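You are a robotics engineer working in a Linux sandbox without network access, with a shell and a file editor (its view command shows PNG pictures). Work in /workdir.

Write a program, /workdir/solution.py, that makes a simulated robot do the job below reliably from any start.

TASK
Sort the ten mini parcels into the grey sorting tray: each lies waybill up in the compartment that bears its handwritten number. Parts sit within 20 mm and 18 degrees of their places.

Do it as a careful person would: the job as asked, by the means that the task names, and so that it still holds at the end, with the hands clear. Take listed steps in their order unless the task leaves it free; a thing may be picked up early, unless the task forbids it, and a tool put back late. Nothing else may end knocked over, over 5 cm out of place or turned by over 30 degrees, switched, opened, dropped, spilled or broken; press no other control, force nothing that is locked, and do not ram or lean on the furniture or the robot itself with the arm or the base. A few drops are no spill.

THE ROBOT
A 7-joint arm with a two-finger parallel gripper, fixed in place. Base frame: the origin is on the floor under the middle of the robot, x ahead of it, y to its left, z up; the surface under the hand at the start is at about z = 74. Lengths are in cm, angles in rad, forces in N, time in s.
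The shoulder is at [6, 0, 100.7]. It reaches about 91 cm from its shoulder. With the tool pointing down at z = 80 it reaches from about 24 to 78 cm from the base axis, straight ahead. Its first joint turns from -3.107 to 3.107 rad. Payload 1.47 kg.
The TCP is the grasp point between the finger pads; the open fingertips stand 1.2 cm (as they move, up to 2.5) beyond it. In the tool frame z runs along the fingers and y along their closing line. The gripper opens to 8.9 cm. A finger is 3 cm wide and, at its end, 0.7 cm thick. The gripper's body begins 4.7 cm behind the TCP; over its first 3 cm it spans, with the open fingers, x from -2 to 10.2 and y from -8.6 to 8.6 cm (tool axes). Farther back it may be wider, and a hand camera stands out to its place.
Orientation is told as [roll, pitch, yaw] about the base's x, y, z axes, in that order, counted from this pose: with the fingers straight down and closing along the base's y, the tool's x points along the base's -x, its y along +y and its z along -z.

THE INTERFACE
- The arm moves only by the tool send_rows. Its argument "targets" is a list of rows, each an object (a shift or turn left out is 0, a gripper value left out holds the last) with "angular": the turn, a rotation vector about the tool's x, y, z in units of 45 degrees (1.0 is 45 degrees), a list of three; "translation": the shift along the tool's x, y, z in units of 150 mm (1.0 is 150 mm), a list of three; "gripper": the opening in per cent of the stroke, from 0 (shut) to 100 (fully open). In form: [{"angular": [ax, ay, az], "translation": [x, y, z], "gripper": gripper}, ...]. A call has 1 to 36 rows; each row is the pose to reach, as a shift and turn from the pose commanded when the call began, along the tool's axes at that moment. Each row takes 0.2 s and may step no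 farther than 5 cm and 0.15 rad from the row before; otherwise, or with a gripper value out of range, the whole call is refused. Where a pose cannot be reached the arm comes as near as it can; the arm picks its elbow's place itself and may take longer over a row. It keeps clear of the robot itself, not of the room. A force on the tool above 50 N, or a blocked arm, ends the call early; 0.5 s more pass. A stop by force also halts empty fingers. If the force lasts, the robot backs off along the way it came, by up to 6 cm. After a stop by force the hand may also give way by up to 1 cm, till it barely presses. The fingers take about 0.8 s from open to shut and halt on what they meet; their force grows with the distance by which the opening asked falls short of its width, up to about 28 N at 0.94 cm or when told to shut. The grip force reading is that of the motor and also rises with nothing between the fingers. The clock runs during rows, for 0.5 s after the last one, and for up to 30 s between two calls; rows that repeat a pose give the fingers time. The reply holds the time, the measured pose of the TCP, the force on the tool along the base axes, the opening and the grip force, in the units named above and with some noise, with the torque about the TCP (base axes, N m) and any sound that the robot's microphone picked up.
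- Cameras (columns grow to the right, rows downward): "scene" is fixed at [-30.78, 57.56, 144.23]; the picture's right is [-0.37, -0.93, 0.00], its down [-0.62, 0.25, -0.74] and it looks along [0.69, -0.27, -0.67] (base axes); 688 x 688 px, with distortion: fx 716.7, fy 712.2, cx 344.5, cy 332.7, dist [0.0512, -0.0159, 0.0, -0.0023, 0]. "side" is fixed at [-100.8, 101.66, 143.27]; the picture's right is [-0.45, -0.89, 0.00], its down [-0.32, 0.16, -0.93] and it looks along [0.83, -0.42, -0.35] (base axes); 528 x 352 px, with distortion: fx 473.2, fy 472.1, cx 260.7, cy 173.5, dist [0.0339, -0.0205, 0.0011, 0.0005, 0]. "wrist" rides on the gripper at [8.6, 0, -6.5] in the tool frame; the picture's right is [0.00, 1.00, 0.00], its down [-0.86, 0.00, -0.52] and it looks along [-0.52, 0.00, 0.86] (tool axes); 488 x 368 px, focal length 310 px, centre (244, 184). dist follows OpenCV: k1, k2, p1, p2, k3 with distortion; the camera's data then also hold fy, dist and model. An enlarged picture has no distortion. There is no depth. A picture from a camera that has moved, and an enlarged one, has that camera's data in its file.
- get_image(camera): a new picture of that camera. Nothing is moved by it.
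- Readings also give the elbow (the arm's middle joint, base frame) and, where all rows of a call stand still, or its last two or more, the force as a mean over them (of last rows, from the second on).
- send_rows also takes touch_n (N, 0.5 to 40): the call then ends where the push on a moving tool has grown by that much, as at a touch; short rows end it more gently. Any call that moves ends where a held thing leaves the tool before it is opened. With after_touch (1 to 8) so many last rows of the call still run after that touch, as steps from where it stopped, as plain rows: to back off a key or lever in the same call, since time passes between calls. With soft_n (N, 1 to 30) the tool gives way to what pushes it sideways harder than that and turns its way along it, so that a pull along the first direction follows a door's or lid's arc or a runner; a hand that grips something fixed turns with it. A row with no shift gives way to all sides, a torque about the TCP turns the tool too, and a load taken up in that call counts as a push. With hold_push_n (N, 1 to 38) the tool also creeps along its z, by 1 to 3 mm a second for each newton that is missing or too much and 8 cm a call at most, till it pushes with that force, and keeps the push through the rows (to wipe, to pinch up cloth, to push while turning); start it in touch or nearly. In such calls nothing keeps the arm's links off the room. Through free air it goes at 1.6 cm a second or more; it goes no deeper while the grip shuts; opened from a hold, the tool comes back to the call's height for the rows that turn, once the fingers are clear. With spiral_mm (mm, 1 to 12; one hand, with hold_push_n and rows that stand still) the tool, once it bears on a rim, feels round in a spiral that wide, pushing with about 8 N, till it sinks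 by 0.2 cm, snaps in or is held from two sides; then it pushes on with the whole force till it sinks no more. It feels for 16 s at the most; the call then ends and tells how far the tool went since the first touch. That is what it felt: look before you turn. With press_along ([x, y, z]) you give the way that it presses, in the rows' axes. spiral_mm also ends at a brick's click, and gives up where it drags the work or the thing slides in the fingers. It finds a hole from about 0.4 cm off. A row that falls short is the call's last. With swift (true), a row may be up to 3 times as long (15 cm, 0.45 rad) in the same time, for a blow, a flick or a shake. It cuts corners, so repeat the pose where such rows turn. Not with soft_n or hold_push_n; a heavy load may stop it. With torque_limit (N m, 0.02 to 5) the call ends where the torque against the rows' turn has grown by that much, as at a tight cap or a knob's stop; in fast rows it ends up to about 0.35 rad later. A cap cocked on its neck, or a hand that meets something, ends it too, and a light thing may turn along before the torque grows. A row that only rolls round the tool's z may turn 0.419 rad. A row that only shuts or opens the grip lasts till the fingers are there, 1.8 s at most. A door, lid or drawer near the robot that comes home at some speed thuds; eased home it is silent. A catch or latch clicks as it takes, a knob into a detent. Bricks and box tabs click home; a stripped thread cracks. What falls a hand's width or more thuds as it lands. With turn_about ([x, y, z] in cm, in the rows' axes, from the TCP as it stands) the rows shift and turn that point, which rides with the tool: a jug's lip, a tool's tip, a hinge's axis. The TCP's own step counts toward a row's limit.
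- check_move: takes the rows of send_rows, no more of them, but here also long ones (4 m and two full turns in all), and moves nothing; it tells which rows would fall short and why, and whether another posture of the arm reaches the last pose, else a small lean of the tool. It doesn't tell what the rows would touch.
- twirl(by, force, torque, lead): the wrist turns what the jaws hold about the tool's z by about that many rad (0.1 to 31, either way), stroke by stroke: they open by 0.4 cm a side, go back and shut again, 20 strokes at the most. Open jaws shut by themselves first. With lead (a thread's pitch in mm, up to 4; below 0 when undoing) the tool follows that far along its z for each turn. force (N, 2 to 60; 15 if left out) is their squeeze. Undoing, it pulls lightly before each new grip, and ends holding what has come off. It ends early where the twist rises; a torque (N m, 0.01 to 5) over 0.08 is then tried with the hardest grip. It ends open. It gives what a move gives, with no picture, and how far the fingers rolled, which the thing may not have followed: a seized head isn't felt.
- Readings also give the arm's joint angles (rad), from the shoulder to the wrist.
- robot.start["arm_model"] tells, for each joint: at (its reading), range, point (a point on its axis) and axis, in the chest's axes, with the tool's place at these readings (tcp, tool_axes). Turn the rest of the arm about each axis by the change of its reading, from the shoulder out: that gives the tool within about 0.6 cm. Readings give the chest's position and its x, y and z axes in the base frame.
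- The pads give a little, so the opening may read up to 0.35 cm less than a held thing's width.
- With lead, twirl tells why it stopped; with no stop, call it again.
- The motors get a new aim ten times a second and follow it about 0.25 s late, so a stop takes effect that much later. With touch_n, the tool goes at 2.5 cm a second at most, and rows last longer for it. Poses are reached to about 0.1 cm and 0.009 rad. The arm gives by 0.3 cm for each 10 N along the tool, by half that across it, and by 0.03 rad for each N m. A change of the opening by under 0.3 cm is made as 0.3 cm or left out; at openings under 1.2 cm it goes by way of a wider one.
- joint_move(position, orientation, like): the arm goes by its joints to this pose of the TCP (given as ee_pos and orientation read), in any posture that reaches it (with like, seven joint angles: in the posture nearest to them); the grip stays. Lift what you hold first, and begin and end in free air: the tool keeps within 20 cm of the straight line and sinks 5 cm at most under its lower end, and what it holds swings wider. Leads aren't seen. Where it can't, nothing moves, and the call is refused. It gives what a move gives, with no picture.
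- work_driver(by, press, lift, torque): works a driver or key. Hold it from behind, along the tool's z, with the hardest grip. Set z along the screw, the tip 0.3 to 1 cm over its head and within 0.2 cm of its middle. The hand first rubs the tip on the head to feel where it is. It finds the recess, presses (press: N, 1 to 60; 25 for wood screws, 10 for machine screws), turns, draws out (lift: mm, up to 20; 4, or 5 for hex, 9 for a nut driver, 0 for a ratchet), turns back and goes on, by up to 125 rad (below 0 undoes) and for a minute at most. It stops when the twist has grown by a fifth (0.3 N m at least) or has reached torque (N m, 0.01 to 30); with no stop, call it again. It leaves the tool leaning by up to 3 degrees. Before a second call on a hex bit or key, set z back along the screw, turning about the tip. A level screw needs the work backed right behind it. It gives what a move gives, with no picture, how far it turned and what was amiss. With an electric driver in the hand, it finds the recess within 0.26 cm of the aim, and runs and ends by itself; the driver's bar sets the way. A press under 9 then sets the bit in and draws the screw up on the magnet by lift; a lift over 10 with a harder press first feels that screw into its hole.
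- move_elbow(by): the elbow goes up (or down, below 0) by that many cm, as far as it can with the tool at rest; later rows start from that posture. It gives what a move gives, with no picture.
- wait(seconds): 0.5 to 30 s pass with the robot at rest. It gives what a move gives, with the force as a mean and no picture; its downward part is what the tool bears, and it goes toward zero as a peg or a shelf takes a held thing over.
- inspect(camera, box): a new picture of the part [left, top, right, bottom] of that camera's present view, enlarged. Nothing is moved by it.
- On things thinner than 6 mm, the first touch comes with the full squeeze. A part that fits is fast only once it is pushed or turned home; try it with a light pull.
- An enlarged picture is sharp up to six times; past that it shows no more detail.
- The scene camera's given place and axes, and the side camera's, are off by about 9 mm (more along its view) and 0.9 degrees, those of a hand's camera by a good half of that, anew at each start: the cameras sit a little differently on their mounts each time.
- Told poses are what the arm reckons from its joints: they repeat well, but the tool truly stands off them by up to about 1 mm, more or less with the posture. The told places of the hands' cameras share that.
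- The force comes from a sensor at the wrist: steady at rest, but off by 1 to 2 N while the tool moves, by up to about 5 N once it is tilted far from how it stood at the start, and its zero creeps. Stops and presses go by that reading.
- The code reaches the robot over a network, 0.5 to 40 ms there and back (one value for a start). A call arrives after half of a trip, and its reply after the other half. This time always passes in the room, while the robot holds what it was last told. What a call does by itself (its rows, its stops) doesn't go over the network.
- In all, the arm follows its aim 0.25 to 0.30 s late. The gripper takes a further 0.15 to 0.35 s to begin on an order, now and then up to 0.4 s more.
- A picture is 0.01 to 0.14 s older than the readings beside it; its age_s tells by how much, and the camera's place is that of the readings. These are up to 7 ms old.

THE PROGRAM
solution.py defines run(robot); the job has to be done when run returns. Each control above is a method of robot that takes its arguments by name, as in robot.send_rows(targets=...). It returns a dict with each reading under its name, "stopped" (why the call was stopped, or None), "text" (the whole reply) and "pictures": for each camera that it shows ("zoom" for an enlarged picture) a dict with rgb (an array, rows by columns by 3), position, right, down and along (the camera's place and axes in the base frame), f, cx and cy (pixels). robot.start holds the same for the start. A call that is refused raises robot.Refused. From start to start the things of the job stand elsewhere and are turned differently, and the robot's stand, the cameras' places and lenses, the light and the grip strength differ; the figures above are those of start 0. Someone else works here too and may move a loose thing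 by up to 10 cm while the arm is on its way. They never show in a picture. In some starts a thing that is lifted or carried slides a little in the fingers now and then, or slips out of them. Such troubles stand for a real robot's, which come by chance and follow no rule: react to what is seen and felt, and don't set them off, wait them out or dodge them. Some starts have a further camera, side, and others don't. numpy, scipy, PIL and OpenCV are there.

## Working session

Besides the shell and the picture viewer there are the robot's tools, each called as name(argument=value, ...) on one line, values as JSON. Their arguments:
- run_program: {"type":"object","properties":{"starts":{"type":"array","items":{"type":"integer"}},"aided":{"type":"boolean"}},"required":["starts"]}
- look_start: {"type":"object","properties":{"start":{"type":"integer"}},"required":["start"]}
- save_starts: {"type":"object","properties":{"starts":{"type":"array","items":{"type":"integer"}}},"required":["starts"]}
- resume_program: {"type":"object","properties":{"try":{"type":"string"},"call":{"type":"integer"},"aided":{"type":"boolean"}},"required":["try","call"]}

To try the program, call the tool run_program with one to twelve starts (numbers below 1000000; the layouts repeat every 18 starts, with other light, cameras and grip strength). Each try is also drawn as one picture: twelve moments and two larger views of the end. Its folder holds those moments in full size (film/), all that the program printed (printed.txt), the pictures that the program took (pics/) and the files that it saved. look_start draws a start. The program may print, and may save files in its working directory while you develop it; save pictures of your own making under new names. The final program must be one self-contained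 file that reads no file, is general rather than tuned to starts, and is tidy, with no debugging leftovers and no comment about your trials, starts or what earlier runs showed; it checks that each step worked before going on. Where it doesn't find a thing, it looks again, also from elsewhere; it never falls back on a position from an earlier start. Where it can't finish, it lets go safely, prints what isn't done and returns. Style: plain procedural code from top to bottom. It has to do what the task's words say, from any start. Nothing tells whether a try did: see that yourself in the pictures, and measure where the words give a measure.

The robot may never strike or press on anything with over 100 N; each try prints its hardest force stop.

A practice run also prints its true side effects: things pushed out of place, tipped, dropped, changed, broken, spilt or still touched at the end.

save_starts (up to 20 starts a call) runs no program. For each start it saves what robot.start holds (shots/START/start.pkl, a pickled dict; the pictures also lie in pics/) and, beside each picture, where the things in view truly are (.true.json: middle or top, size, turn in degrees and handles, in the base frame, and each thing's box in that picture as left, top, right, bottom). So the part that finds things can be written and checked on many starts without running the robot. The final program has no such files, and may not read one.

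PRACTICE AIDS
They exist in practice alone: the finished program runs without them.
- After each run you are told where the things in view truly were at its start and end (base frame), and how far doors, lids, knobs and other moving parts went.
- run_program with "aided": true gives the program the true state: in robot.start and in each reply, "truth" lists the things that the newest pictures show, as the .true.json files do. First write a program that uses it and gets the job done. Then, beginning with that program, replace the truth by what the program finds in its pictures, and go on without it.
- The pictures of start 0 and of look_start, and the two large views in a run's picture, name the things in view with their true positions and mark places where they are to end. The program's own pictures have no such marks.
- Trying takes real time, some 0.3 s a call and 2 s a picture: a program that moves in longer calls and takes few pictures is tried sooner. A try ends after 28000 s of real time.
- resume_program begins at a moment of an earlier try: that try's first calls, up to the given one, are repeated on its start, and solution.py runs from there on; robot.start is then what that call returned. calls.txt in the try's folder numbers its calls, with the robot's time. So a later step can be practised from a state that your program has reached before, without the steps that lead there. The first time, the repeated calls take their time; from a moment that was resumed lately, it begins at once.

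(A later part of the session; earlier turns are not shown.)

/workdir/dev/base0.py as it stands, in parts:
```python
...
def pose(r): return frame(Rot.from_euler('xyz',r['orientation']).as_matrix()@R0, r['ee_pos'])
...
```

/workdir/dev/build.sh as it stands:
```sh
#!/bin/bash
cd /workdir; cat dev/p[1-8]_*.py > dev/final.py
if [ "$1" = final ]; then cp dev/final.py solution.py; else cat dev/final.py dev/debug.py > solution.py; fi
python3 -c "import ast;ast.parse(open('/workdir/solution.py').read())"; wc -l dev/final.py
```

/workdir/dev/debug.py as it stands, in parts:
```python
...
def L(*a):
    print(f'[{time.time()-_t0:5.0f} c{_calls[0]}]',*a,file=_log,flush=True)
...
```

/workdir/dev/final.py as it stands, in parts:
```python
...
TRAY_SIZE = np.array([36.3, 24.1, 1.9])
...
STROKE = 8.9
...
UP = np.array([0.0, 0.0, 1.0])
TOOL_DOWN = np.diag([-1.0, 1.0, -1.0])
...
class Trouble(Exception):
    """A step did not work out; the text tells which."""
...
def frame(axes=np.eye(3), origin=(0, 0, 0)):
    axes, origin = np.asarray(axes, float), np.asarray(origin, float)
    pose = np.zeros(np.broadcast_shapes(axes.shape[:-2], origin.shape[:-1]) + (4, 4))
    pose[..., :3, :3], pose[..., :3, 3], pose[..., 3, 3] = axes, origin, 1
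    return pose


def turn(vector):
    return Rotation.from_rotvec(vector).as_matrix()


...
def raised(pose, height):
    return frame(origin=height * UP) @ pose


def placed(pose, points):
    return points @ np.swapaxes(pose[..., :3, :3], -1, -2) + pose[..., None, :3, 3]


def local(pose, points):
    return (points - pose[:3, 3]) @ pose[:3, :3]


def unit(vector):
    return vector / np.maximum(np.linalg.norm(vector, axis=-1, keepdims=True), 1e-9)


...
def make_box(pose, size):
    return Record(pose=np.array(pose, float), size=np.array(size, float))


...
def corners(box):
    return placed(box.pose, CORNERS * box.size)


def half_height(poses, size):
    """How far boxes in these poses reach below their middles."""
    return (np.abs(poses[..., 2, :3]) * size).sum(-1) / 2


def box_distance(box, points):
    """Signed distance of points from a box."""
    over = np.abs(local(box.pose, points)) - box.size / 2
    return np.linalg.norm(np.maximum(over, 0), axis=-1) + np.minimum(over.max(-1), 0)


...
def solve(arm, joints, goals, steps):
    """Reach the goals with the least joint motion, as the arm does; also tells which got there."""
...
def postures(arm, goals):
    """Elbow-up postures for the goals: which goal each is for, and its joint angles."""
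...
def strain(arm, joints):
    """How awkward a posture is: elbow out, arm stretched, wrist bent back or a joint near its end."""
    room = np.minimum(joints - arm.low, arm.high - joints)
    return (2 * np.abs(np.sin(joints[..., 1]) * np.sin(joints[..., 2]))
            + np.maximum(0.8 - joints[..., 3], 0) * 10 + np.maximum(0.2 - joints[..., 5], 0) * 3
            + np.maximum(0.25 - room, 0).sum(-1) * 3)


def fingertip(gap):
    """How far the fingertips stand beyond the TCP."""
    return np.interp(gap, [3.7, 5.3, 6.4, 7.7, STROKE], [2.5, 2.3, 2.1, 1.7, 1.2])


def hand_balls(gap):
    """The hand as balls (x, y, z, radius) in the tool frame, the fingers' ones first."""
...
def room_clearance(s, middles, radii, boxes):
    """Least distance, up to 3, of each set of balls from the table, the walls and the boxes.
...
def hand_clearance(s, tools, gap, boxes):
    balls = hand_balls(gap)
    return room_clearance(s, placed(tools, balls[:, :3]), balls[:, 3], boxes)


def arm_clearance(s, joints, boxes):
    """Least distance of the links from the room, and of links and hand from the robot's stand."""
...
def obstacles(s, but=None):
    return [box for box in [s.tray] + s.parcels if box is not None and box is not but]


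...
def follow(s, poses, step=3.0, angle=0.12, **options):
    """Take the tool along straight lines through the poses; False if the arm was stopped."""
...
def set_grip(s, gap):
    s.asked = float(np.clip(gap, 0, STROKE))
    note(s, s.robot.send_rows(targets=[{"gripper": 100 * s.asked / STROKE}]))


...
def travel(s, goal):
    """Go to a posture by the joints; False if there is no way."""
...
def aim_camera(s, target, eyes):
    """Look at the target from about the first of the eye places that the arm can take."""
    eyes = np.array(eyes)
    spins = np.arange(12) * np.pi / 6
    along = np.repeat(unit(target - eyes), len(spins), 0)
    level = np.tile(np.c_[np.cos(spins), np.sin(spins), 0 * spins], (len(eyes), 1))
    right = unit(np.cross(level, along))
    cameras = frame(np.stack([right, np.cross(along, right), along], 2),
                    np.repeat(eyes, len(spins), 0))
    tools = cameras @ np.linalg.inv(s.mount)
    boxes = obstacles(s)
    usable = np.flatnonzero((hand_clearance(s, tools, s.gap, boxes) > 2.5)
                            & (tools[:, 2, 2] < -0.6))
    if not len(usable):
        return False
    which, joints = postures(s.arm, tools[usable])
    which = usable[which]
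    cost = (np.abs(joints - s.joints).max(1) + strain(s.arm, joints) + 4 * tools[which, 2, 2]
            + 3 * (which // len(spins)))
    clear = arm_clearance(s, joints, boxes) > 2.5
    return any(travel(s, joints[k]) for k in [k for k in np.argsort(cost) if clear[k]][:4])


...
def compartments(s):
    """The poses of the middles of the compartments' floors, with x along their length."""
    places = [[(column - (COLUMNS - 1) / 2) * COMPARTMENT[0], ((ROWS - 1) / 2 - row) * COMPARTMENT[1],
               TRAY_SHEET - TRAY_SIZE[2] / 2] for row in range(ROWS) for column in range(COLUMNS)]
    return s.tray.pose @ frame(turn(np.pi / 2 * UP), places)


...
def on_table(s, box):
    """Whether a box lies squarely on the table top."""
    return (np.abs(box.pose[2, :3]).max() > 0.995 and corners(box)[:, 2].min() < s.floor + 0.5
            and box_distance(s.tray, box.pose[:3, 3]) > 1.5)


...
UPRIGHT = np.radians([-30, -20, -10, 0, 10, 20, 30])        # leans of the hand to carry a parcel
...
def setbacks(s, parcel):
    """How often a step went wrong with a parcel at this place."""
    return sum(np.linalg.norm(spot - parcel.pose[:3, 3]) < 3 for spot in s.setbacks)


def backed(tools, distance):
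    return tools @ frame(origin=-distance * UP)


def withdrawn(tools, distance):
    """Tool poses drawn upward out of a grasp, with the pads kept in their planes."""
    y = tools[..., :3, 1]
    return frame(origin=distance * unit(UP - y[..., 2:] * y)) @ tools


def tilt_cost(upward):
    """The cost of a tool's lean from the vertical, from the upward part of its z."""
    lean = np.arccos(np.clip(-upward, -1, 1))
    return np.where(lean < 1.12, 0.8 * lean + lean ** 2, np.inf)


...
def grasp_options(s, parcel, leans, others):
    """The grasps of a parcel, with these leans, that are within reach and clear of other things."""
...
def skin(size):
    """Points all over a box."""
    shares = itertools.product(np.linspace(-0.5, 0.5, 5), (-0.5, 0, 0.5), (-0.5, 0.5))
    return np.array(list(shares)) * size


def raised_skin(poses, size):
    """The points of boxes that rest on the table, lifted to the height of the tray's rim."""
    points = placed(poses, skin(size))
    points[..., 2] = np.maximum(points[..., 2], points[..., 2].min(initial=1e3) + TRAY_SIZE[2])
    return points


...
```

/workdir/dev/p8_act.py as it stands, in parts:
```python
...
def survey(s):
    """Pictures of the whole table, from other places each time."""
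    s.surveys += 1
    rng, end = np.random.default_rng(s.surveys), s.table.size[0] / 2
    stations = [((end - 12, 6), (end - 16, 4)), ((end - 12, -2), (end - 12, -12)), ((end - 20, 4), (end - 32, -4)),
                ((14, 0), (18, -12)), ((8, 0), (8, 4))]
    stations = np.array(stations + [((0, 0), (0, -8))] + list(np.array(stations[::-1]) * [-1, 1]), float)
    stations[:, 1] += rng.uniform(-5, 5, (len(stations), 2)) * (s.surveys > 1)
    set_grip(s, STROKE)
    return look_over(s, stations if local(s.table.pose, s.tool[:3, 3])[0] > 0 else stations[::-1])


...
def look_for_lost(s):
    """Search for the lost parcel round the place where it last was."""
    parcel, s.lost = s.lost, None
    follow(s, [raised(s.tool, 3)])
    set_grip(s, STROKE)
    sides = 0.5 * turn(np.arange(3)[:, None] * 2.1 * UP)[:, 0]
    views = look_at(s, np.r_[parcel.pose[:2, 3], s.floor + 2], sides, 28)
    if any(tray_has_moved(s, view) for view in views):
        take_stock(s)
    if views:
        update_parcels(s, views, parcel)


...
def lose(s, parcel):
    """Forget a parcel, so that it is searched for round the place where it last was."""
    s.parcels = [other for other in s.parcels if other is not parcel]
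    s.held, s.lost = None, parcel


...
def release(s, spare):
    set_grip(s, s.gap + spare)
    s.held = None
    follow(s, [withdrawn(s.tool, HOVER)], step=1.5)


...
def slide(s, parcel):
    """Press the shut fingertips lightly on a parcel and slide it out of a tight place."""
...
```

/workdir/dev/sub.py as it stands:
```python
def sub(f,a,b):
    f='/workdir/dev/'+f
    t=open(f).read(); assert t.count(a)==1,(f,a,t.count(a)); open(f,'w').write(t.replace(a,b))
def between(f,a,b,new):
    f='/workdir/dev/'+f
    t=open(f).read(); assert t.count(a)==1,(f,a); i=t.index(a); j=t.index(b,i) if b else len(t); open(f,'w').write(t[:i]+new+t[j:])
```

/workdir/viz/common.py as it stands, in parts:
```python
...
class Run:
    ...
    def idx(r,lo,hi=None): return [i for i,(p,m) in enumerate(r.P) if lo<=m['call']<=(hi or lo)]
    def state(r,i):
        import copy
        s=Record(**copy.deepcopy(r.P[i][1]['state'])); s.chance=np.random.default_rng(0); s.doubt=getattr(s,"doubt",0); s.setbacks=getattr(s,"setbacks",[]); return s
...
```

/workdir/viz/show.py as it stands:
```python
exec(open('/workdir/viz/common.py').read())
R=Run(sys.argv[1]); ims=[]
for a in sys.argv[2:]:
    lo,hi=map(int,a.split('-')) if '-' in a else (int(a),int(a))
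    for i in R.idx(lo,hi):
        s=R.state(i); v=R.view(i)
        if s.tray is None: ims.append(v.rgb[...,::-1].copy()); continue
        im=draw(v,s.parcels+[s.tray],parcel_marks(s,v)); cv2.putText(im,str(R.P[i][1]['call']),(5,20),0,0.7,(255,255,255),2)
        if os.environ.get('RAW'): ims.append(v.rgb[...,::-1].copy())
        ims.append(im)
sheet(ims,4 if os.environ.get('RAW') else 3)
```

View /workdir/viz/a.png

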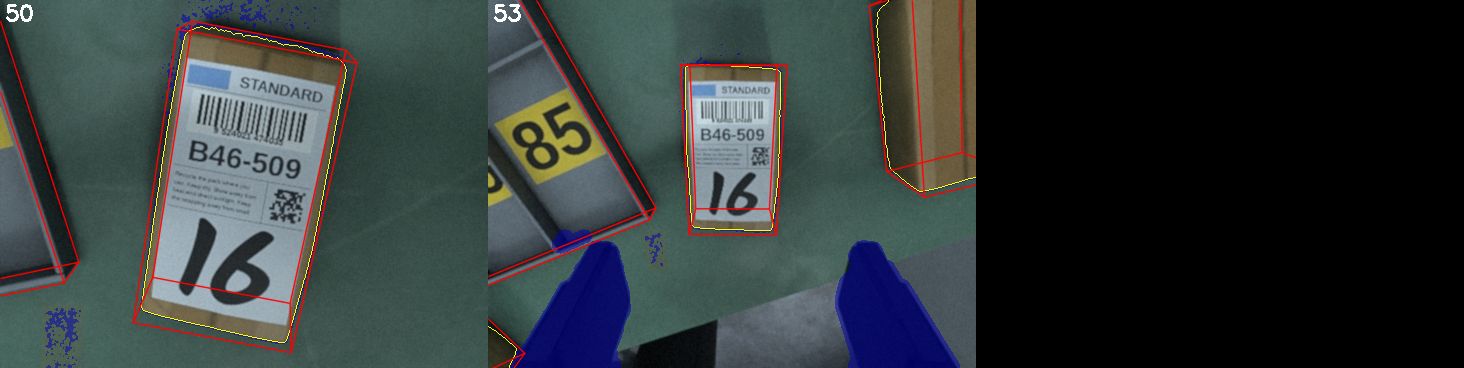

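```bash
cd /workdir; cat > /tmp/e.py <<'EOF'
exec(open('/workdir/dev/sub.py').read())
t=open('/workdir/dev/p8_act.py').read(); print(t.count('    set_grip(s, STROKE)\n'))
open('/workdir/dev/p8_act.py','w').write(t.replace('    set_grip(s, STROKE)\n',''))
sub('p3_move.py','''    """Look at the target from about the first of the eye places that the arm can take."""''','''    """Look at the target, with open fingers, from about the first eye place that can be taken."""''')
sub('p3_move.py','hand_clearance(s, tools, s.gap, boxes) > 2.5)','hand_clearance(s, tools, STROKE, boxes) > 2.5)')
sub('p3_move.py','''    return any(travel(s, joints[k]) for k in [k for k in np.argsort(cost) if clear[k]][:4])
''','''    arrived = any(travel(s, joints[k]) for k in [k for k in np.argsort(cost) if clear[k]][:4])
    if arrived and s.gap < STROKE - 0.15:
        set_grip(s, STROKE)
    return arrived
''')
sub('p8_act.py','''    follow(s, [raised(s.tool, 3)])
    sides''','''    follow(s, [withdrawn(s.tool, 3)])
    sides''')
EOF
python3 /tmp/e.py; dev/build.sh
cat > dev/t_nudge.py <<'EOF'

_lower=lower; _rng=[None]; _seen=set(); _force=[0]
def lower(s,tool,allowance):
    if _rng[0] is None: _rng[0]=np.random.default_rng(int(abs(s.table.pose[0,3])*1e4))
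    rng=_rng[0]; parcel,grasp=s.held
    if allowance<1 and parcel.place not in _seen and (rng.random()<0.5 or s.numbers[parcel.place] in (52,85)):
        _seen.add(parcel.place); C=compartments(s)[parcel.place]
        opts=[C[:3,0]*k*((11.7-parcel.size[0])/2+0.6) for k in (1,-1)]+[C[:3,1]*k*((6.9-parcel.size[1])/2+0.6) for k in (1,-1)]
        for k in rng.permutation(4):
            t=frame(origin=opts[k]+2.1*UP)@tool; ab=raised(t,s.tool[2,3]-t[2,3])
            if hand_clearance(s,np.array([t,ab]),s.gap+0.7,obstacles(s,parcel)).min()>0.1 and room_clearance(s,placed(t@grasp.hold,skin(parcel.size)),0,[p for p in s.parcels if p is not parcel])>0.3:
                follow(s,[ab,t],step=0.6); L('MISPLACE',k,s.numbers[parcel.place])
                parcel.pose=s.tool@grasp.hold; release(s,0.7); lose(s,parcel); _force[0]=2
                raise Trouble('test')
    return _lower(s,tool,allowance)
_ps=plan_step
def plan_step(s,parcel):
    if _force[0] and not on_table(s,parcel):
        _force[0]-=1; s.setbacks.append(parcel.pose[:3,3]) if not setbacks(s,parcel) else None; return None
    _force[0]=0
    return _ps(s,parcel)
EOF
cat dev/final.py dev/debug.py dev/t_nudge.py > solution.py; grep -n "set_grip(s, STROKE)" dev/final.py
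```

```text
5
1890 dev/final.py
356:        set_grip(s, STROKE)
```

run_program(starts=[2,5,188])

```text
start 2: the program ran to its end; ended at 1276 s after 868 calls; force stops 0; side effects: none; picture: runs/019_start2/film.png
truly, at the start (base frame, cm): 
truly, at the end (base frame, cm): sorting tray middle [45.4, 9.4, 74.9], turned 3.0 degrees; mini parcel middle [31.3, 2.7, 76.4], turned -176.0 degrees; mini parcel middle [58.7, 4.4, 77.0], turned -177.0 degrees; mini parcel middle [45.0, 15.4, 76.7], turned 3.0 degrees; mini parcel middle [45.9, 3.4, 76.5], turned -177.0 degrees; mini parcel middle [59.3, 17.6, 76.9], turned 3.0 degrees; mini parcel middle [30.7, 14.4, 76.3], turned -177.0 degrees; mini parcel middle [37.9, 15.1, 76.6], turned -177.0 degrees; mini parcel middle [38.7, 3.2, 76.8], turned -176.0 degrees; mini parcel middle [51.6, -27.7, 76.0], turned -146.0 degrees; mini parcel middle [38.8, -38.1, 75.7], turned 0.0 degrees
Trying again: test.
Trying again: test.
Not done: the parcels numbered [35, 52, 76, 85].

start 5: the program ran to its end; ended at 1535 s after 1029 calls; force stops 0; side effects: none; picture: runs/019_start5/film.png
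truly, at the start (base frame, cm): 
truly, at the end (base frame, cm): sorting tray middle [46.4, 31.1, 74.9], turned -44.0 degrees; mini parcel middle [31.8, 37.1, 76.4], turned -44.0 degrees; mini parcel middle [52.5, 16.7, 76.2], turned -44.0 degrees; mini parcel middle [50.7, 35.5, 76.7], turned -45.0 degrees; mini parcel middle [42.4, 27.0, 76.5], turned 136.0 degrees; mini parcel middle [60.8, 25.3, 76.1], turned -44.0 degrees; mini parcel middle [40.3, 45.5, 76.3], turned 135.0 degrees; mini parcel middle [45.4, 40.5, 76.6], turned 135.0 degrees; mini parcel middle [37.1, 32.0, 76.8], turned 136.0 degrees; mini parcel middle [55.8, 30.6, 76.4], turned 136.0 degrees; mini parcel middle [47.5, 21.9, 76.1], turned 136.0 degrees
Trying again: a parcel was not where the fingers went for it.
Trying again: test.
Trying again: test.
Trying again: test.
Trying again: test.
Trying again: test.
All ten parcels lie waybill up in their compartments.

start 188: the program ran to its end; ended at 2627 s after 1822 calls; force stops 0; side effects: none; picture: runs/019_start188/film.png
truly, at the start (base frame, cm): 
truly, at the end (base frame, cm): sorting tray middle [43.5, -8.2, 74.9], turned -98.0 degrees; mini parcel middle [39.4, 6.9, 76.4], turned -98.0 degrees; mini parcel middle [35.4, -21.7, 76.2], turned 82.0 degrees; mini parcel middle [49.6, -9.1, 76.7], turned 82.0 degrees; mini parcel middle [38.0, -7.5, 76.5], turned -98.0 degrees; mini parcel middle [47.3, -23.3, 76.1], turned -97.0 degrees; mini parcel middle [51.7, 5.2, 76.3], turned -99.0 degrees; mini parcel middle [50.6, -1.9, 76.6], turned 82.0 degrees; mini parcel middle [38.6, -0.3, 76.8], turned -98.0 degrees; mini parcel middle [48.9, -16.2, 76.4], turned -99.0 degrees; mini parcel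 middle [36.9, -14.6, 76.1], turned -97.0 degrees
Trying again: a parcel was not where the fingers went for it.
Trying again: a parcel slipped out of the fingers.
Trying again: test.
Trying again: test.
Trying again: test.
Trying again: test.
Trying again: test.
Trying again: a parcel slipped out of the fingers.
Trying again: test.
Trying again: the tray has moved.
Trying again: the tray has moved.
Trying again: test.
Trying again: test.
Trying again: a parcel slipped out of the fingers.
Trying again: test.
Trying again: a parcel slipped out of the fingers.
Trying again: a parcel slipped out of the fingers.
Trying again: the tray has moved.
Trying again: a parcel slipped out of the fingers.
All ten parcels lie waybill up in their compartments.
```

```bash
cd /workdir; for n in 2 5 188; do echo "=== $n"; grep -E "MISPL|TROUBLE|stray|SLIDE|STOCK|INSPECT|lowered False|follow stopped|failed|REFUSED" runs/019_start$n/log.txt | grep -v "TROUBLE test" | grep -v "as much as was asked.*0.1, 'touch" | sed 's/stopped in row [0-9]*: //; s/; the commanded.*off/ off/' | cut -c1-140; done
```

```text
=== 2
[  286 c245] MISPLACE 0 52
[  298 c255]   stray #? tb(-15.1,15.3) z2.84 up[-0.16 -0.13  0.98] size[10.78  5.75  3.07] [14.19  7.32  1.89]
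[  309 c270]   SLIDE (array([ 0.32, -1.66, -0.  ]), array([-118.,   17.,   10.]))
[  334 c290]   stray #? tb(-15.1,15.4) z2.74 up[0.19 0.07 0.98] size[10.78  5.75  3.07] [14.28  7.36  1.79]
[  347 c303]   SLIDE (array([ 0.21, -1.64, -0.  ]), array([-118.,   17.,   10.]))
[  367 c323]   stray #? tb(-15.1,15.4) z2.67 up[-0.17 -0.08  0.98] size[10.78  5.75  3.07] [14.31  7.32  1.72]
[  445 c394] MISPLACE 2 85
[  455 c404]   stray #? tb(-2.0,13.9) z2.83 up[-0.01 -0.39  0.92] size[9.01 4.95 3.47] [12.96 -5.84  1.88]
[  464 c414]   SLIDE (array([ 1.74, -0.02, -0.  ]), array([-118.,   17.,   10.]))
[  485 c432]   stray #? tb(-1.9,14.0) z2.61 up[-0.    0.38  0.92] size[9.01 4.95 3.47] [13.05 -5.85  1.66]
[  498 c444]   SLIDE (array([ 1.63, -0.01, -0.  ]), array([-118.,   17.,   10.]))
[  520 c460]   stray #? tb(-2.0,14.0) z2.64 up[0.02 0.36 0.93] size[9.01 4.95 3.47] [13.04 -5.83  1.69]
[  729 c630]   SLIDE (array([ 1.62, -0.01, -0.  ]), array([-118.,   17.,   10.]))
[  748 c646]   stray #? tb(-2.0,14.1) z2.58 up[-0.01  0.36  0.93] size[9.01 4.95 3.47] [13.14 -5.83  1.63]
[  761 c659]   SLIDE (array([ 0.25, -1.65, -0.  ]), array([-118.,   17.,   10.]))
[  787 c679]   stray #? tb(-15.0,15.5) z2.70 up[0.18 0.01 0.98] size[10.78  5.75  3.07] [14.42  7.26  1.75]
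[  801 c696]   SLIDE (array([ 0.15, -1.59, -0.  ]), array([-118.,   17.,   10.]))
[  827 c716]   stray #? tb(-15.0,15.5) z2.71 up[-0.17 -0.04  0.98] size[10.78  5.75  3.07] [14.4   7.27  1.76]
[  839 c726]   stray #? tb(-1.9,14.1) z2.66 up[-0.01  0.32  0.95] size[9.01 4.95 3.47] [13.19 -5.88  1.71]
[  839 c726]   SLIDE (array([ 1.61, -0.05, -0.  ]), array([-118.,   17.,   10.]))
[  861 c744]   stray #? tb(-2.0,13.9) z2.60 up[0.   0.4  0.92] size[9.01 4.95 3.47] [12.98 -5.82  1.65]
[  870 c754]   SLIDE (array([ 1.6 , -0.04, -0.  ]), array([-118.,   17.,   10.]))
[  889 c772]   stray #? tb(-2.0,14.0) z2.63 up[0.01 0.39 0.92] size[9.01 4.95 3.47] [13.05 -5.84  1.67]
[  899 c783]   SLIDE (array([ 0.12, -1.62, -0.  ]), array([-118.,   17.,   10.]))
[  921 c803]   stray #? tb(-15.1,15.5) z2.87 up[0.18 0.04 0.98] size[10.78  5.75  3.07] [14.39  7.29  1.92]
[  934 c820]   SLIDE (array([ 0.13, -1.62, -0.  ]), array([-118.,   17.,   10.]))
[  955 c840]   stray #? tb(-15.1,15.5) z2.78 up[0.19 0.06 0.98] size[10.78  5.75  3.07] [14.39  7.27  1.83]
[  964 c850]   SLIDE (array([ 1.62, -0.01, -0.  ]), array([-118.,   17.,   10.]))
[  986 c868]   stray #? tb(-2.0,14.0) z2.65 up[0.02 0.38 0.93] size[9.01 4.95 3.47] [13.09 -5.83  1.7 ]
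=== 5
[   45 c50]   stray None None
[   93 c91] TROUBLE a parcel was not where the fingers went for it
[  163 c150] MISPLACE 0 52
[  175 c160]   stray #? tb(15.4,5.0) z2.47 up[-0.12 -0.02  0.99] size[10.8   5.71  3.1 ] [-14.62  -5.27   1.52]
[  184 c169]   SLIDE (array([ 0.47,  0.9 , -0.  ]), array([-43.,  -5.,   3.]))
[  206 c183]   stray #? tb(15.4,5.1) z2.68 up[0.15 0.02 0.99] size[10.8   5.71  3.1 ] [-14.54  -5.35   1.73]
[  237 c205] MISPLACE 3 63
[  250 c215]   stray #? tb(-7.8,-5.8) z3.59 up[0.03 0.4  0.92] size[8.95 5.58 4.66] [8.46 5.95 2.64]
[  260 c223]   SLIDE (array([ 1.01, -0.82, -0.  ]), array([-163.,   -3.,    5.]))
[  278 c237]   stray #? tb(-7.7,-5.9) z3.43 up[0.01 0.37 0.93] size[8.95 5.58 4.66] [8.3  6.03 2.48]
[  394 c336] MISPLACE 1 76
[  403 c346]   stray #? tb(7.8,-4.6) z2.86 up[-0.18 -0.03  0.98] size[9.28 5.39 3.44] [-7.16  4.52  1.91]
[  411 c355]   SLIDE (array([-1.26, -1.19, -0.  ]), array([167.,  -3.,   5.]))
[  428 c369]   stray #? tb(7.9,-4.7) z2.76 up[0.18 0.03 0.98] size[9.28 5.39 3.44] [-7.26  4.55  1.81]
[  440 c377]   stray #? tb(-7.7,-5.7) z3.41 up[0.04 0.38 0.93] size[8.95 5.58 4.66] [8.31 5.89 2.46]
[  441 c377]   SLIDE (array([ 0.99, -0.83, -0.  ]), array([-163.,   -3.,    5.]))
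[  459 c391]   stray #? tb(-7.8,-5.8) z3.41 up[0.01 0.42 0.91] size[8.95 5.58 4.66] [8.42 6.   2.45]
[  569 c460] MISPLACE 0 85
[  581 c470]   stray #? tb(14.9,-7.8) z2.89 up[-0.14  0.05  0.99] size[8.99 4.93 3.48] [-14.32   7.58   1.94]
[  594 c479]   SLIDE (array([ 1.43,  1.42, -0.  ]), array([167.,  -3.,   5.]))
[  611 c493]   stray #? tb(15.0,-7.9) z2.84 up[ 0.23 -0.02  0.97] size[8.99 4.93 3.48] [-14.37   7.66   1.89]
[  620 c502]   SLIDE (array([-1.27, -1.21, -0.  ]), array([167.,  -3.,   5.]))
[  642 c516]   stray #? tb(7.9,-4.6) z2.84 up[-0.18  0.03  0.98] size[9.28 5.39 3.44] [-7.29  4.48  1.89]
[  938 c773] MISPLACE 0 27
[  947 c783]   stray #? tb(0.8,4.6) z3.45 up[-0.19  0.04  0.98] size[9.7  5.24 4.51] [ 0.02 -4.61  2.5 ]
[  955 c792]   SLIDE (array([ 1.13,  1.17, -0.  ]), array([77.,  3.,  5.]))
[  973 c806]   stray #? tb(0.7,4.8) z3.47 up[0.16 0.01 0.99] size[9.7  5.24 4.51] [ 0.07 -4.79  2.52]
[  982 c815]   SLIDE (array([ 1.13,  1.08, -0.  ]), array([77.,  3.,  5.]))
[ 1003 c829]   stray #? tb(0.7,4.6) z3.27 up[-0.17 -0.02  0.99] size[9.7  5.24 4.51] [ 0.09 -4.63  2.32]
[ 1019 c846]   stray #? tb(-7.6,-5.8) z3.42 up[0.02 0.3  0.95] size[8.95 5.58 4.66] [8.18 5.99 2.47]
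[ 1267 c1029] INSPECT None
=== 188
[   94 c99] TROUBLE a parcel was not where the fingers went for it
[  125 c129]   follow stopped the held thing left the tool off 34.97 0.53 [ 0.47 -0.1  -0.17  2.49 -0.02  0.75  0.98]
[  125 c130] TROUBLE a parcel slipped out of the fingers
[  157 c157] MISPLACE 0 58
[  168 c167]   stray #? tb(-14.5,-8.0) z3.02 up[-0.13  0.04  0.99] size[10.17  5.43  3.97] [14.42  7.32  2.07]
[  182 c176]   SLIDE (array([ 1.69, -0.25, -0.  ]), array([-124.,   -3.,   -5.]))
[  204 c190]   stray #? tb(-14.6,-8.0) z2.81 up[-0.17 -0.    0.99] size[10.17  5.43  3.97] [14.51  7.29  1.86]
[  223 c211]   follow stopped the held thing left the tool off 0.46 0.01 [ 0.35  0.34 -0.12  2.2  -2.13  0.17  2.17]
[  298 c267] MISPLACE 3 27
[  308 c277]   stray #? tb(0.1,4.6) z3.20 up[0.01 0.28 0.96] size[9.75 5.36 4.51] [ 0.78 -6.31  2.25]
[  319 c285]   SLIDE (array([-0.65, -1.05, -0.  ]), array([-64.,  -0.,  -6.]))
[  341 c301]   stray #? tb(0.1,4.7) z3.16 up[0.04 0.29 0.96] size[9.75 5.36 4.51] [ 0.71 -6.41  2.21]
[  369 c325] MISPLACE 2 70
[  378 c335]   stray #? tb(0.9,-7.3) z3.00 up[-0.04  0.27  0.96] size[8.65 5.16 4.36] [-0.89  5.54  2.05]
[  385 c343]   SLIDE (array([-0.27,  1.26, -0.  ]), array([-154.,   -3.,   -5.]))
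[  403 c357]   stray #? tb(1.0,-7.3) z3.08 up[ 0.05 -0.27  0.96] size[8.65 5.16 4.36] [-0.92  5.54  2.13]
[  427 c377] MISPLACE 2 63
[  438 c389]   stray #? tb(-6.1,-6.9) z3.52 up[-0.02  0.33  0.95] size[8.89 5.56 4.87] [6.11 5.62 2.57]
[  446 c397]   SLIDE (array([-0.17,  1.47, -0.  ]), array([146.,   3.,  -5.]))
[  465 c411]   stray #? tb(-6.0,-7.0) z3.61 up[ 0.03 -0.33  0.94] size[8.89 5.56 4.87] [6.08 5.68 2.66]
[  482 c429]   follow stopped the held thing left the tool off 1.76 0.00 [-0.85  0.79 -0.06  1.41  0.05  0.94  2.18]
[  495 c435] MISPLACE 0 76
[  507 c445]   stray #? tb(7.5,-9.9) z2.69 up[-0.16 -0.03  0.99] size[9.3  5.49 3.45] [-7.61  7.72  1.74]
[  520 c458]   SLIDE (array([ 2.16,  0.13, -0.  ]), array([116.,   3.,  -5.]))
[  542 c472]   stray #? tb(7.3,-9.9) z2.73 up[-0.19  0.03  0.98] size[9.3  5.49 3.45] [-7.45  7.68  1.78]
[  556 c486]   SLIDE (array([-0.13,  1.5 , -0.  ]), array([146.,   3.,  -5.]))
[  579 c500]   stray #? tb(-6.0,-7.0) z3.64 up[ 0.01 -0.36  0.93] size[8.89 5.56 4.87] [6.04 5.66 2.69]
[  755 c646] TROUBLE a parcel slipped out of the fingers
[  790 c673] MISPLACE 0 85
[  801 c685]   stray #? tb(14.7,-10.2) z2.81 up[-0.12 -0.03  0.99] size[8.97 4.92 3.6 ] [-14.79   7.5    1.86]
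[  801 c685]   stray #? tb(-12.9,5.1) z2.42 up[-0.01  0.11  0.99] size[9.54 4.66 4.17] [13.77 -5.91  1.47]
[  805 c689]   travel failed [ 0.43 -1.08 -1.    2.71 -0.98  1.29 -3.05]
[  812 c698]   SLIDE (array([ 1.97,  0.26, -0.  ]), array([146.,  -0.,  -6.]))
[  830 c712]   stray #? tb(14.7,-10.1) z2.82 up[-0.17  0.    0.99] size[8.97 4.92 3.6 ] [-14.77   7.41   1.87]
[  844 c724]   stray #? tb(-13.6,5.4) z2.30 up[0.03 0.   1.  ] size[9.54 4.66 4.17] [14.48 -6.15  1.35]
[  853 c733]   SLIDE (array([-0.6 , -1.01, -0.  ]), array([-64.,  -0.,  -6.]))
[  871 c749]   stray #? tb(0.1,4.7) z3.34 up[0.03 0.3  0.95] size[9.75 5.36 4.51] [ 0.78 -6.35  2.39]
[  882 c761]   stray #? tb(1.0,-7.3) z3.07 up[ 0.03 -0.3   0.95] size[8.65 5.16 4.36] [-0.98  5.56  2.12]
[  883 c761]   SLIDE (array([-0.27,  1.36, -0.  ]), array([-154.,   -3.,   -5.]))
[  901 c775]   stray #? tb(1.0,-7.3) z3.12 up[-0.01  0.32  0.95] size[8.65 5.16 4.36] [-1.    5.5   2.17]
[  912 c784]   SLIDE (array([ 2.14,  0.15, -0.  ]), array([116.,   3.,  -5.]))
[  929 c798]   stray #? tb(7.4,-10.0) z2.90 up[-0.18 -0.01  0.98] size[9.3  5.49 3.45] [-7.56  7.75  1.95]
[ 1021 c893] TROUBLE the tray has moved
[ 1046 c929] STOCK 10
[ 1060 c941] TROUBLE the tray has moved
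[ 1086 c977] STOCK 10
[ 1115 c996] MISPLACE 2 52
[ 1125 c1006]   stray #? tb(16.2,3.4) z2.77 up[0.01 0.33 0.95] size[10.67  5.61  3.37] [-15.38  -6.12   1.82]
[ 1133 c1014]   SLIDE (array([-0.14,  1.25, -0.  ]), array([-4., -3., -5.]))
[ 1155 c1028]   stray #? tb(16.0,3.4) z2.86 up[-0.02 -0.29  0.96] size[10.67  5.61  3.37] [-15.24  -6.15   1.91]
[ 1169 c1040]   SLIDE (array([-0.19,  1.1 , -0.  ]), array([-4., -3., -5.]))
[ 1187 c1054]   stray #? tb(16.1,3.4) z2.69 up[-0.02  0.35  0.94] size[10.67  5.61  3.37] [-15.32  -6.19   1.74]
[ 1274 c1131] MISPLACE 1 35
[ 1284 c1141]   stray #? tb(8.1,5.2) z3.24 up[ 0.15 -0.04  0.99] size[9.99 4.86 4.11] [-7.23 -7.39  2.29]
[ 1293 c1150]   SLIDE (array([-1.73,  0.23, -0.  ]), array([-64.,   3.,  -5.]))
[ 1314 c1164]   stray #? tb(8.1,5.2) z3.38 up[ 0.2  -0.07  0.98] size[9.99 4.86 4.11] [-7.22 -7.38  2.43]
[ 1323 c1173]   SLIDE (array([-1.71,  0.17, -0.  ]), array([-64.,   3.,  -5.]))
[ 1346 c1187]   stray #? tb(8.1,5.2) z3.32 up[ 0.16 -0.06  0.98] size[9.99 4.86 4.11] [-7.23 -7.39  2.37]
[ 1413 c1238]   follow stopped the force on the tool changed by as much as was asked off 2.37 0.01 [-1.06  0.89  0.23  1.21 -0.05  1.57  0.2
[ 1414 c1239]   lowered False dz 6.23 no touch F 10.2 [-1.06  0.83  0.22  1.2  -0.04  1.62  0.26]
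[ 1422 c1242]   follow stopped the force on the tool changed by as much as was asked off 2.35 0.00 [-0.97  0.94  0.2   1.13  0.22  1.45  0.7
[ 1443 c1264]   follow stopped the held thing left the tool off 39.23 1.49 [-0.7   0.53 -0.05  1.55  0.03  1.06  0.87]
[ 1444 c1265] TROUBLE a parcel slipped out of the fingers
[ 1483 c1293] MISPLACE 1 21
[ 1495 c1303]   stray #? tb(-6.7,6.1) z3.32 up[-0.12  0.    0.99] size[10.46  5.29  4.26] [ 7.64 -7.3   2.37]
[ 1505 c1312]   SLIDE (array([-1.61, -0.26, -0.  ]), array([-34.,   3.,  -5.]))
[ 1525 c1326]   stray #? tb(-6.6,6.0) z3.35 up[-0.1  -0.01  0.99] size[10.46  5.29  4.26] [ 7.51 -7.22  2.4 ]
[ 1535 c1337]   SLIDE (array([-1.58, -0.16, -0.  ]), array([-34.,   3.,  -5.]))
[ 1557 c1351]   stray #? tb(-6.6,6.0) z3.41 up[-0.13 -0.01  0.99] size[10.46  5.29  4.26] [ 7.51 -7.27  2.46]
[ 1745 c1502]   follow stopped the held thing left the tool off 1.82 0.01 [ 0.2   0.03  0.42  2.52 -0.01  0.61  0.68]
[ 1745 c1503] TROUBLE a parcel slipped out of the fingers
[ 1766 c1527]   follow stopped the held thing left the tool off 0.10 0.00 [ 0.52  0.02  0.11  2.53 -0.    0.59  0.7 ]
[ 1767 c1528] TROUBLE a parcel slipped out of the fingers
[ 1929 c1677] TROUBLE the tray has moved
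[ 1951 c1710] STOCK 10
[ 2041 c1784] TROUBLE a parcel slipped out of the fingers
[ 2053 c1794]   stray #? tb(-7.2,-7.0) z2.66 up[-0.04 -0.02  1.  ] size[8.87 5.34 4.89] [7.23 5.81 1.71]
[ 2065 c1802]   stray #? tb(-7.1,-7.2) z2.66 up[ 0.03 -0.01  1.  ] size[8.87 5.34 4.89] [7.18 5.96 1.71]
[ 2071 c1809] INSPECT None
[ 2083 c1821]   stray #? tb(-13.6,5.4) z2.24 up[-0.02  0.02  1.  ] size[9.54 4.66 4.17] [14.5  -6.19  1.29]
```

```bash
cd /workdir; sed -n '/c169\]/,/c183\]/p' runs/019_start5/log.txt | cut -c1-330 | head; sed -n 168,178p runs/019_start5/calls.txt; cat dev/t_slide.py | head -30; python3 viz/show.py 019_start5 160-184
```

```text
[  184 c169] study -> #52 tb(15.4,5.0) z2.79 up[-0.14 -0.01  0.99] size[10.8   5.71  3.1 ] misfit [0.12 0.22]
[  184 c169]   SLIDE (array([ 0.47,  0.9 , -0.  ]), array([-43.,  -5.,   3.]))
[  193 c173]   follow stopped stopped in row 20: the force on the tool changed by as much as was asked; the commanded pose now lies on the row's line, as far along as the tool got {'step': 0.1, 'touch_n': 4} off 0.77 0.00 [ 0.42  0.69 -0.    1.5   0.02  1.05 -1.97]
[  204 c183]   refit 3 views good 173 share 0.82 moved 0.27 0.18 [10.61  5.31  4.06]
168 215.5 s get_image
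169 215.6 s inspect
170 217.8 s send_rows
171 221.7 s joint_move
172 223.9 s send_rows
173 228.4 s send_rows
174 230.0 s send_rows
175 231.5 s send_rows
176 232.5 s send_rows
177 234.4 s joint_move
178 236.1 s send_rows

_f=follow
def follow(s,poses,**k):
    r=_f(s,poses,**k)
    if k.get('step') in (0.3,):
        w=s.robot.wait(seconds=0.5); L('   after',k,s.stopped,w['force'],s.tool[:3,3])
    return r
def sort_parcels(s):
    for spot in [p.pose[:3,3].copy() for p in s.parcels]:
        try:
            p=min(s.parcels,key=lambda p:np.linalg.norm(p.pose[:3,3]-spot))
            p=study(s,p); before=p.pose.copy(); plan=plan_slide(s,p)
            if plan is None: L('no plan'); continue
            L('SLIDE',eul(plan.tool),'shift',plan.shift[:3,3],'local',plan.shift[:3,3]@p.pose[:3,:3])
            slide(s,p)
            spot,s.lost=np.r_[s.lost[:2],s.floor+2],None
            set_grip(s,STROKE)
            update_parcels(s, look_at(s, spot, 0.5 * turn(np.arange(3)[:, None] * 2.1 * UP)[:, 0], 28))
            q=min(s.parcels,key=lambda p:np.linalg.norm(p.pose[:3,3]-spot))
            L('RESULT',desc(s,q),'moved',q.pose[:3,3]-before[:3,3],'turn',np.degrees(np.arccos(abs(q.pose[:3,0]@before[:3,0]))))
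        except Trouble as t: pass
    return True
```

View /workdir/viz/a.png

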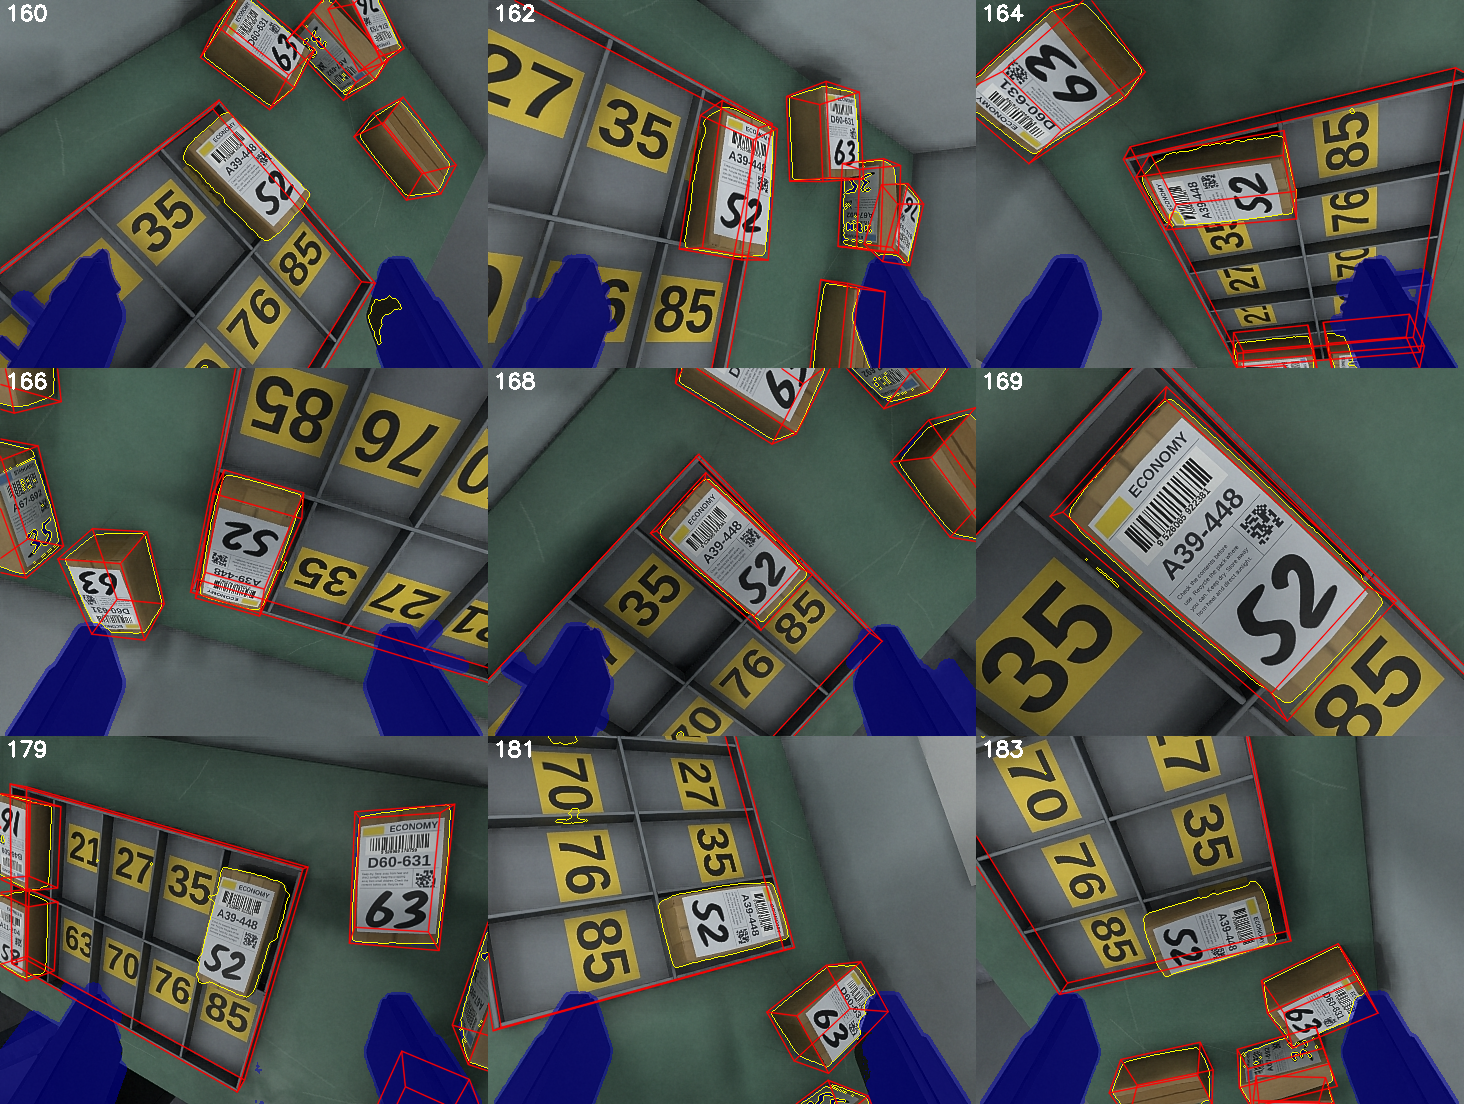

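```bash
cd /workdir; cat > /tmp/e.py <<'EOF'
exec(open('/workdir/dev/sub.py').read())
between('p7_plan.py','def slides_on_table','def upward_axis','''def drags_on_table(s, parcel, tips):
    """Tool poses just over a parcel's top, each lot with a shift over the table: first the shifts
    after which the parcel can be taken, then the longest."""
    boxes = obstacles(s, parcel)
    headings = turn(np.arange(12)[:, None] * np.pi / 6 * UP) @ s.table.pose[:3, 0]
    moves = np.concatenate([length * headings for length in (1.5, 3, 5, 9, 15, 24)])
    slid = frame(origin=np.linspace(0, 1, 9)[:, None, None] * moves) @ parcel.pose
    room = room_clearance(s, raised_skin(slid, parcel.size), 0, boxes)
    usable = (room > min(room[0, 0] - 0.2, 0.3)).all(0)
    usable &= local(s.table.pose, slid[-1, :, :3, 3])[:, 1] > 5 - s.table.size[1] / 2
    costs = 0.2 * np.linalg.norm(moves, axis=1) - room[-1]
    costs += s.chance.uniform(0, 0.3 * setbacks(s, parcel), len(costs))
    order = [k for k in np.argsort(costs) if usable[k]]
    freeing = (k for k in order if len(grasp_options(s, make_box(slid[-1, k], parcel.size), UPRIGHT, boxes)) > 5)
    top = parcel.pose[:3, 3] + (half_height(parcel.pose, parcel.size) + 0.5) * UP
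    for k in itertools.chain(freeing, order[::-1]):
        way = unit(moves[k])
        behind = (parcel.size / 2 / (np.abs(way @ parcel.pose[:3, :3]) + 1e-9)).min() - 0.8
        yield frame(origin=top - behind * way) @ tips, moves[k]


def pushes_in_tray(s, parcel, tips):
    """Tool poses beside a parcel that is caught on the tray's walls, the lowest lot first, each
    with the shift that lets the parcel sink in between them."""
    offsets = (compartments(s) - parcel.pose)[:, :3, 3] * [1, 1, 0]
    offset = offsets[np.linalg.norm(offsets, axis=1).argmin()]
    if not 0.4 < np.linalg.norm(offset) < 4:
        return
    behind = np.arange(9, 2, -0.15)[:, None] * -unit(offset)
    for height in np.arange(s.floor + TRAY_SIZE[2] + 0.5, corners(parcel)[:, 2].max() - 0.5, 0.5):
        tools = frame(origin=[*parcel.pose[:2, 3], height] + behind)[:, None] @ tips
        balls = hand_balls(0)
        room = (box_distance(parcel, placed(tools, balls[:, :3])) - balls[:, 3]).min(-1)
        nearest = np.argmax(room < 0.3, axis=0) - 1
        yield tools[nearest, np.arange(len(tips))][nearest >= 0], offset + 0.6 * unit(offset)


def plan_slide(s, parcel):
    """How the shut fingertips can slide a parcel out of a tight place; None if they can't."""
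    boxes = obstacles(s, parcel)
    headings = turn(np.arange(12)[:, None] * np.pi / 6 * UP) @ s.table.pose[:3, :3]
    leans = turn(np.concatenate([lean * headings[:, :, 0] for lean in (0.1, 0.35, 0.5, 0.65, 0.8)]))
    tips = backed(frame((leans[:, None] @ headings @ TOOL_DOWN).reshape(-1, 3, 3)), fingertip(0))
    for tools, move in (drags_on_table if on_table(s, parcel) else pushes_in_tray)(s, parcel, tips):
        shifts = frame(origin=np.linspace(0, 1, 9)[:, None] * move)
        stops = np.array([raised(tools, 6), *shifts[:, None] @ tools, shifts[-1] @ raised(tools, 6)])
        good = np.flatnonzero((hand_clearance(s, stops, 0, boxes) > 0.3).all(0))
        which, hover = postures(s.arm, stops[0, good])
        if not len(which):
            continue
        joints, which = hover, good[which]
        total = tilt_cost(tools[which, 2, 2]) + strain(s.arm, hover)
        for stop in stops[:, which]:
            joints, reached = solve(s.arm, joints, stop, 5)
            total[~reached | (arm_clearance(s, joints, boxes) < 1.5) | (strain(s.arm, joints) > 2.5)] = np.inf
        if np.isfinite(total.min()):
            return Record(hover=hover[total.argmin()], tool=tools[which[total.argmin()]], shift=shifts[-1])
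    return None


''')
between('p8_act.py','def slide(','def advance','''def slide(s, parcel):
    """Slide a parcel out of a tight place with the shut fingertips: pressed lightly on its top
    where it lies on the table, and from its side where it is caught in the tray."""
    plan = plan_slide(s, parcel)
    if plan is None:
        raise Trouble("a parcel can't be taken where it lies")
    set_grip(s, 0)
    if not travel(s, plan.hover):
        raise Trouble("there is no way to a parcel")
    if not on_table(s, parcel):
        follow(s, [plan.tool, plan.shift @ plan.tool], step=0.25, touch_n=4)
    elif follow(s, [raised(plan.tool, 1.5)], step=0.5, touch_n=4):
        follow(s, [raised(plan.tool, -1.0)], step=0.1, touch_n=4)
        if s.stopped:
            pressed = raised(s.tool, -0.2)
            follow(s, [pressed, plan.shift @ pressed], step=0.3, touch_n=16)
            parcel.pose = plan.shift @ parcel.pose
    follow(s, [raised(s.tool, 6)], step=1.5)
    lose(s, parcel)


''')
EOF
python3 /tmp/e.py; dev/build.sh; cat dev/final.py dev/debug.py dev/t_nudge.py > solution.py
cat > viz/n1.py <<'EOF'
exec(open('/workdir/viz/common.py').read())
import re
for name in sys.argv[1:]:
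    r=Run(name); seen=set()
    for l in open(r.d+'/log.txt'):
        if 'SLIDE' in l:
            c=int(re.search(r'c(\d+)\]',l).group(1)); s=r.state(r.idx(c-3,c)[-1])
            for p in s.parcels:
                key=tuple(np.round(p.pose[:2,3]/3))
                if not on_table(s,p) and p.pose[2,2]<0.993 and key not in seen:
                    seen.add(key); t=time.time(); pl=plan_slide(s,p)
                    print(name,c,local(s.tray.pose,p.pose[:3,3]),p.pose[2,:3],None if pl is None else (pl.shift[:3,3],'tip z %.1f'%((pl.tool@[0,0,2.5,1])[2]-s.floor),'lean %.0f'%np.degrees(np.arccos(-pl.tool[2,2]))),'grasps',len(grasp_options(s,p,UPRIGHT,obstacles(s,p))),'%.1fs'%(time.time()-t))
EOF
python3 viz/n1.py 019_start2 019_start5 019_start188
```

```text
1902 dev/final.py
019_start2 270 [14.22  7.33  1.8 ] [-0.17 -0.03  0.99] (array([ 0.38, -1.95, -0.  ]), 'tip z 2.4', 'lean 6') grasps 0 0.5s
019_start2 414 [12.93 -5.83  1.95] [-0.02 -0.39  0.92] (array([ 2.07, -0.05, -0.  ]), 'tip z 2.4', 'lean 6') grasps 0 0.4s
019_start5 169 [-14.61  -5.26   1.84] [-0.14 -0.01  0.99] (array([ 0.61,  1.17, -0.  ]), 'tip z 2.4', 'lean 6') grasps 71 1.0s
019_start5 223 [8.24 6.02 2.61] [0.01 0.35 0.94] (array([ 1.25, -1.06, -0.  ]), 'tip z 4.4', 'lean 6') grasps 100 2.9s
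019_start5 355 [-7.26  4.52  1.83] [-0.16  0.01  0.99] (array([-1.48, -1.39, -0.  ]), 'tip z 2.4', 'lean 6') grasps 94 1.4s
019_start5 479 [-14.37   7.66   2.01] [-0.17  0.01  0.99] (array([ 1.64,  1.63, -0.  ]), 'tip z 2.4', 'lean 6') grasps 106 1.1s
019_start5 792 [-0.01 -4.62  2.45] [-0.18  0.    0.98] (array([ 1.33,  1.39, -0.  ]), 'tip z 2.4', 'lean 6') grasps 138 1.2s
019_start5 815 [ 0.05 -4.69  2.45] [ 0.18 -0.    0.98] (array([ 1.35,  1.28, -0.  ]), 'tip z 2.4', 'lean 6') grasps 126 1.3s
019_start188 176 [14.41  7.36  2.22] [-0.15  0.02  0.99] (array([ 1.99, -0.29, -0.  ]), 'tip z 2.4', 'lean 20') grasps 89 1.7s
019_start188 285 [ 0.86 -6.36  2.35] [0.   0.32 0.95] (array([-0.85, -1.3 , -0.  ]), 'tip z 2.4', 'lean 6') grasps 114 1.3s
019_start188 343 [-0.96  5.57  2.13] [-0.01  0.3   0.95] (array([-0.4 ,  1.58, -0.  ]), 'tip z 2.4', 'lean 6') grasps 76 1.3s
019_start188 397 [6.03 5.66 2.62] [-0.02  0.33  0.94] (array([-0.19,  1.79, -0.  ]), 'tip z 4.9', 'lean 6') grasps 70 1.9s
019_start188 458 [-7.57  7.77  1.93] [-0.17  0.01  0.99] (array([ 2.45,  0.15, -0.  ]), 'tip z 2.4', 'lean 20') grasps 34 0.6s
019_start188 698 [-14.85   7.58   2.1 ] [-0.15 -0.01  0.99] (array([ 2.27,  0.3 , -0.  ]), 'tip z 2.4', 'lean 6') grasps 82 1.0s
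019_start188 698 [13.69 -5.84  1.62] [0.01 0.14 0.99] (array([ 0.37,  1.27, -0.  ]), 'tip z 2.4', 'lean 6') grasps 70 1.0s
019_start188 1014 [-15.27  -6.14   1.92] [0.01 0.3  0.95] (array([-0.12,  1.48, -0.  ]), 'tip z 2.4', 'lean 6') grasps 59 0.9s
019_start188 1150 [-7.19 -7.4   2.35] [0.14 0.03 0.99] (array([-2.03,  0.27, -0.  ]), 'tip z 2.4', 'lean 6') grasps 112 0.9s
019_start188 1312 [ 7.59 -7.22  2.48] [-0.13 -0.    0.99] (array([-1.9 , -0.31, -0.  ]), 'tip z 2.4', 'lean 6') grasps 62 0.6s
```

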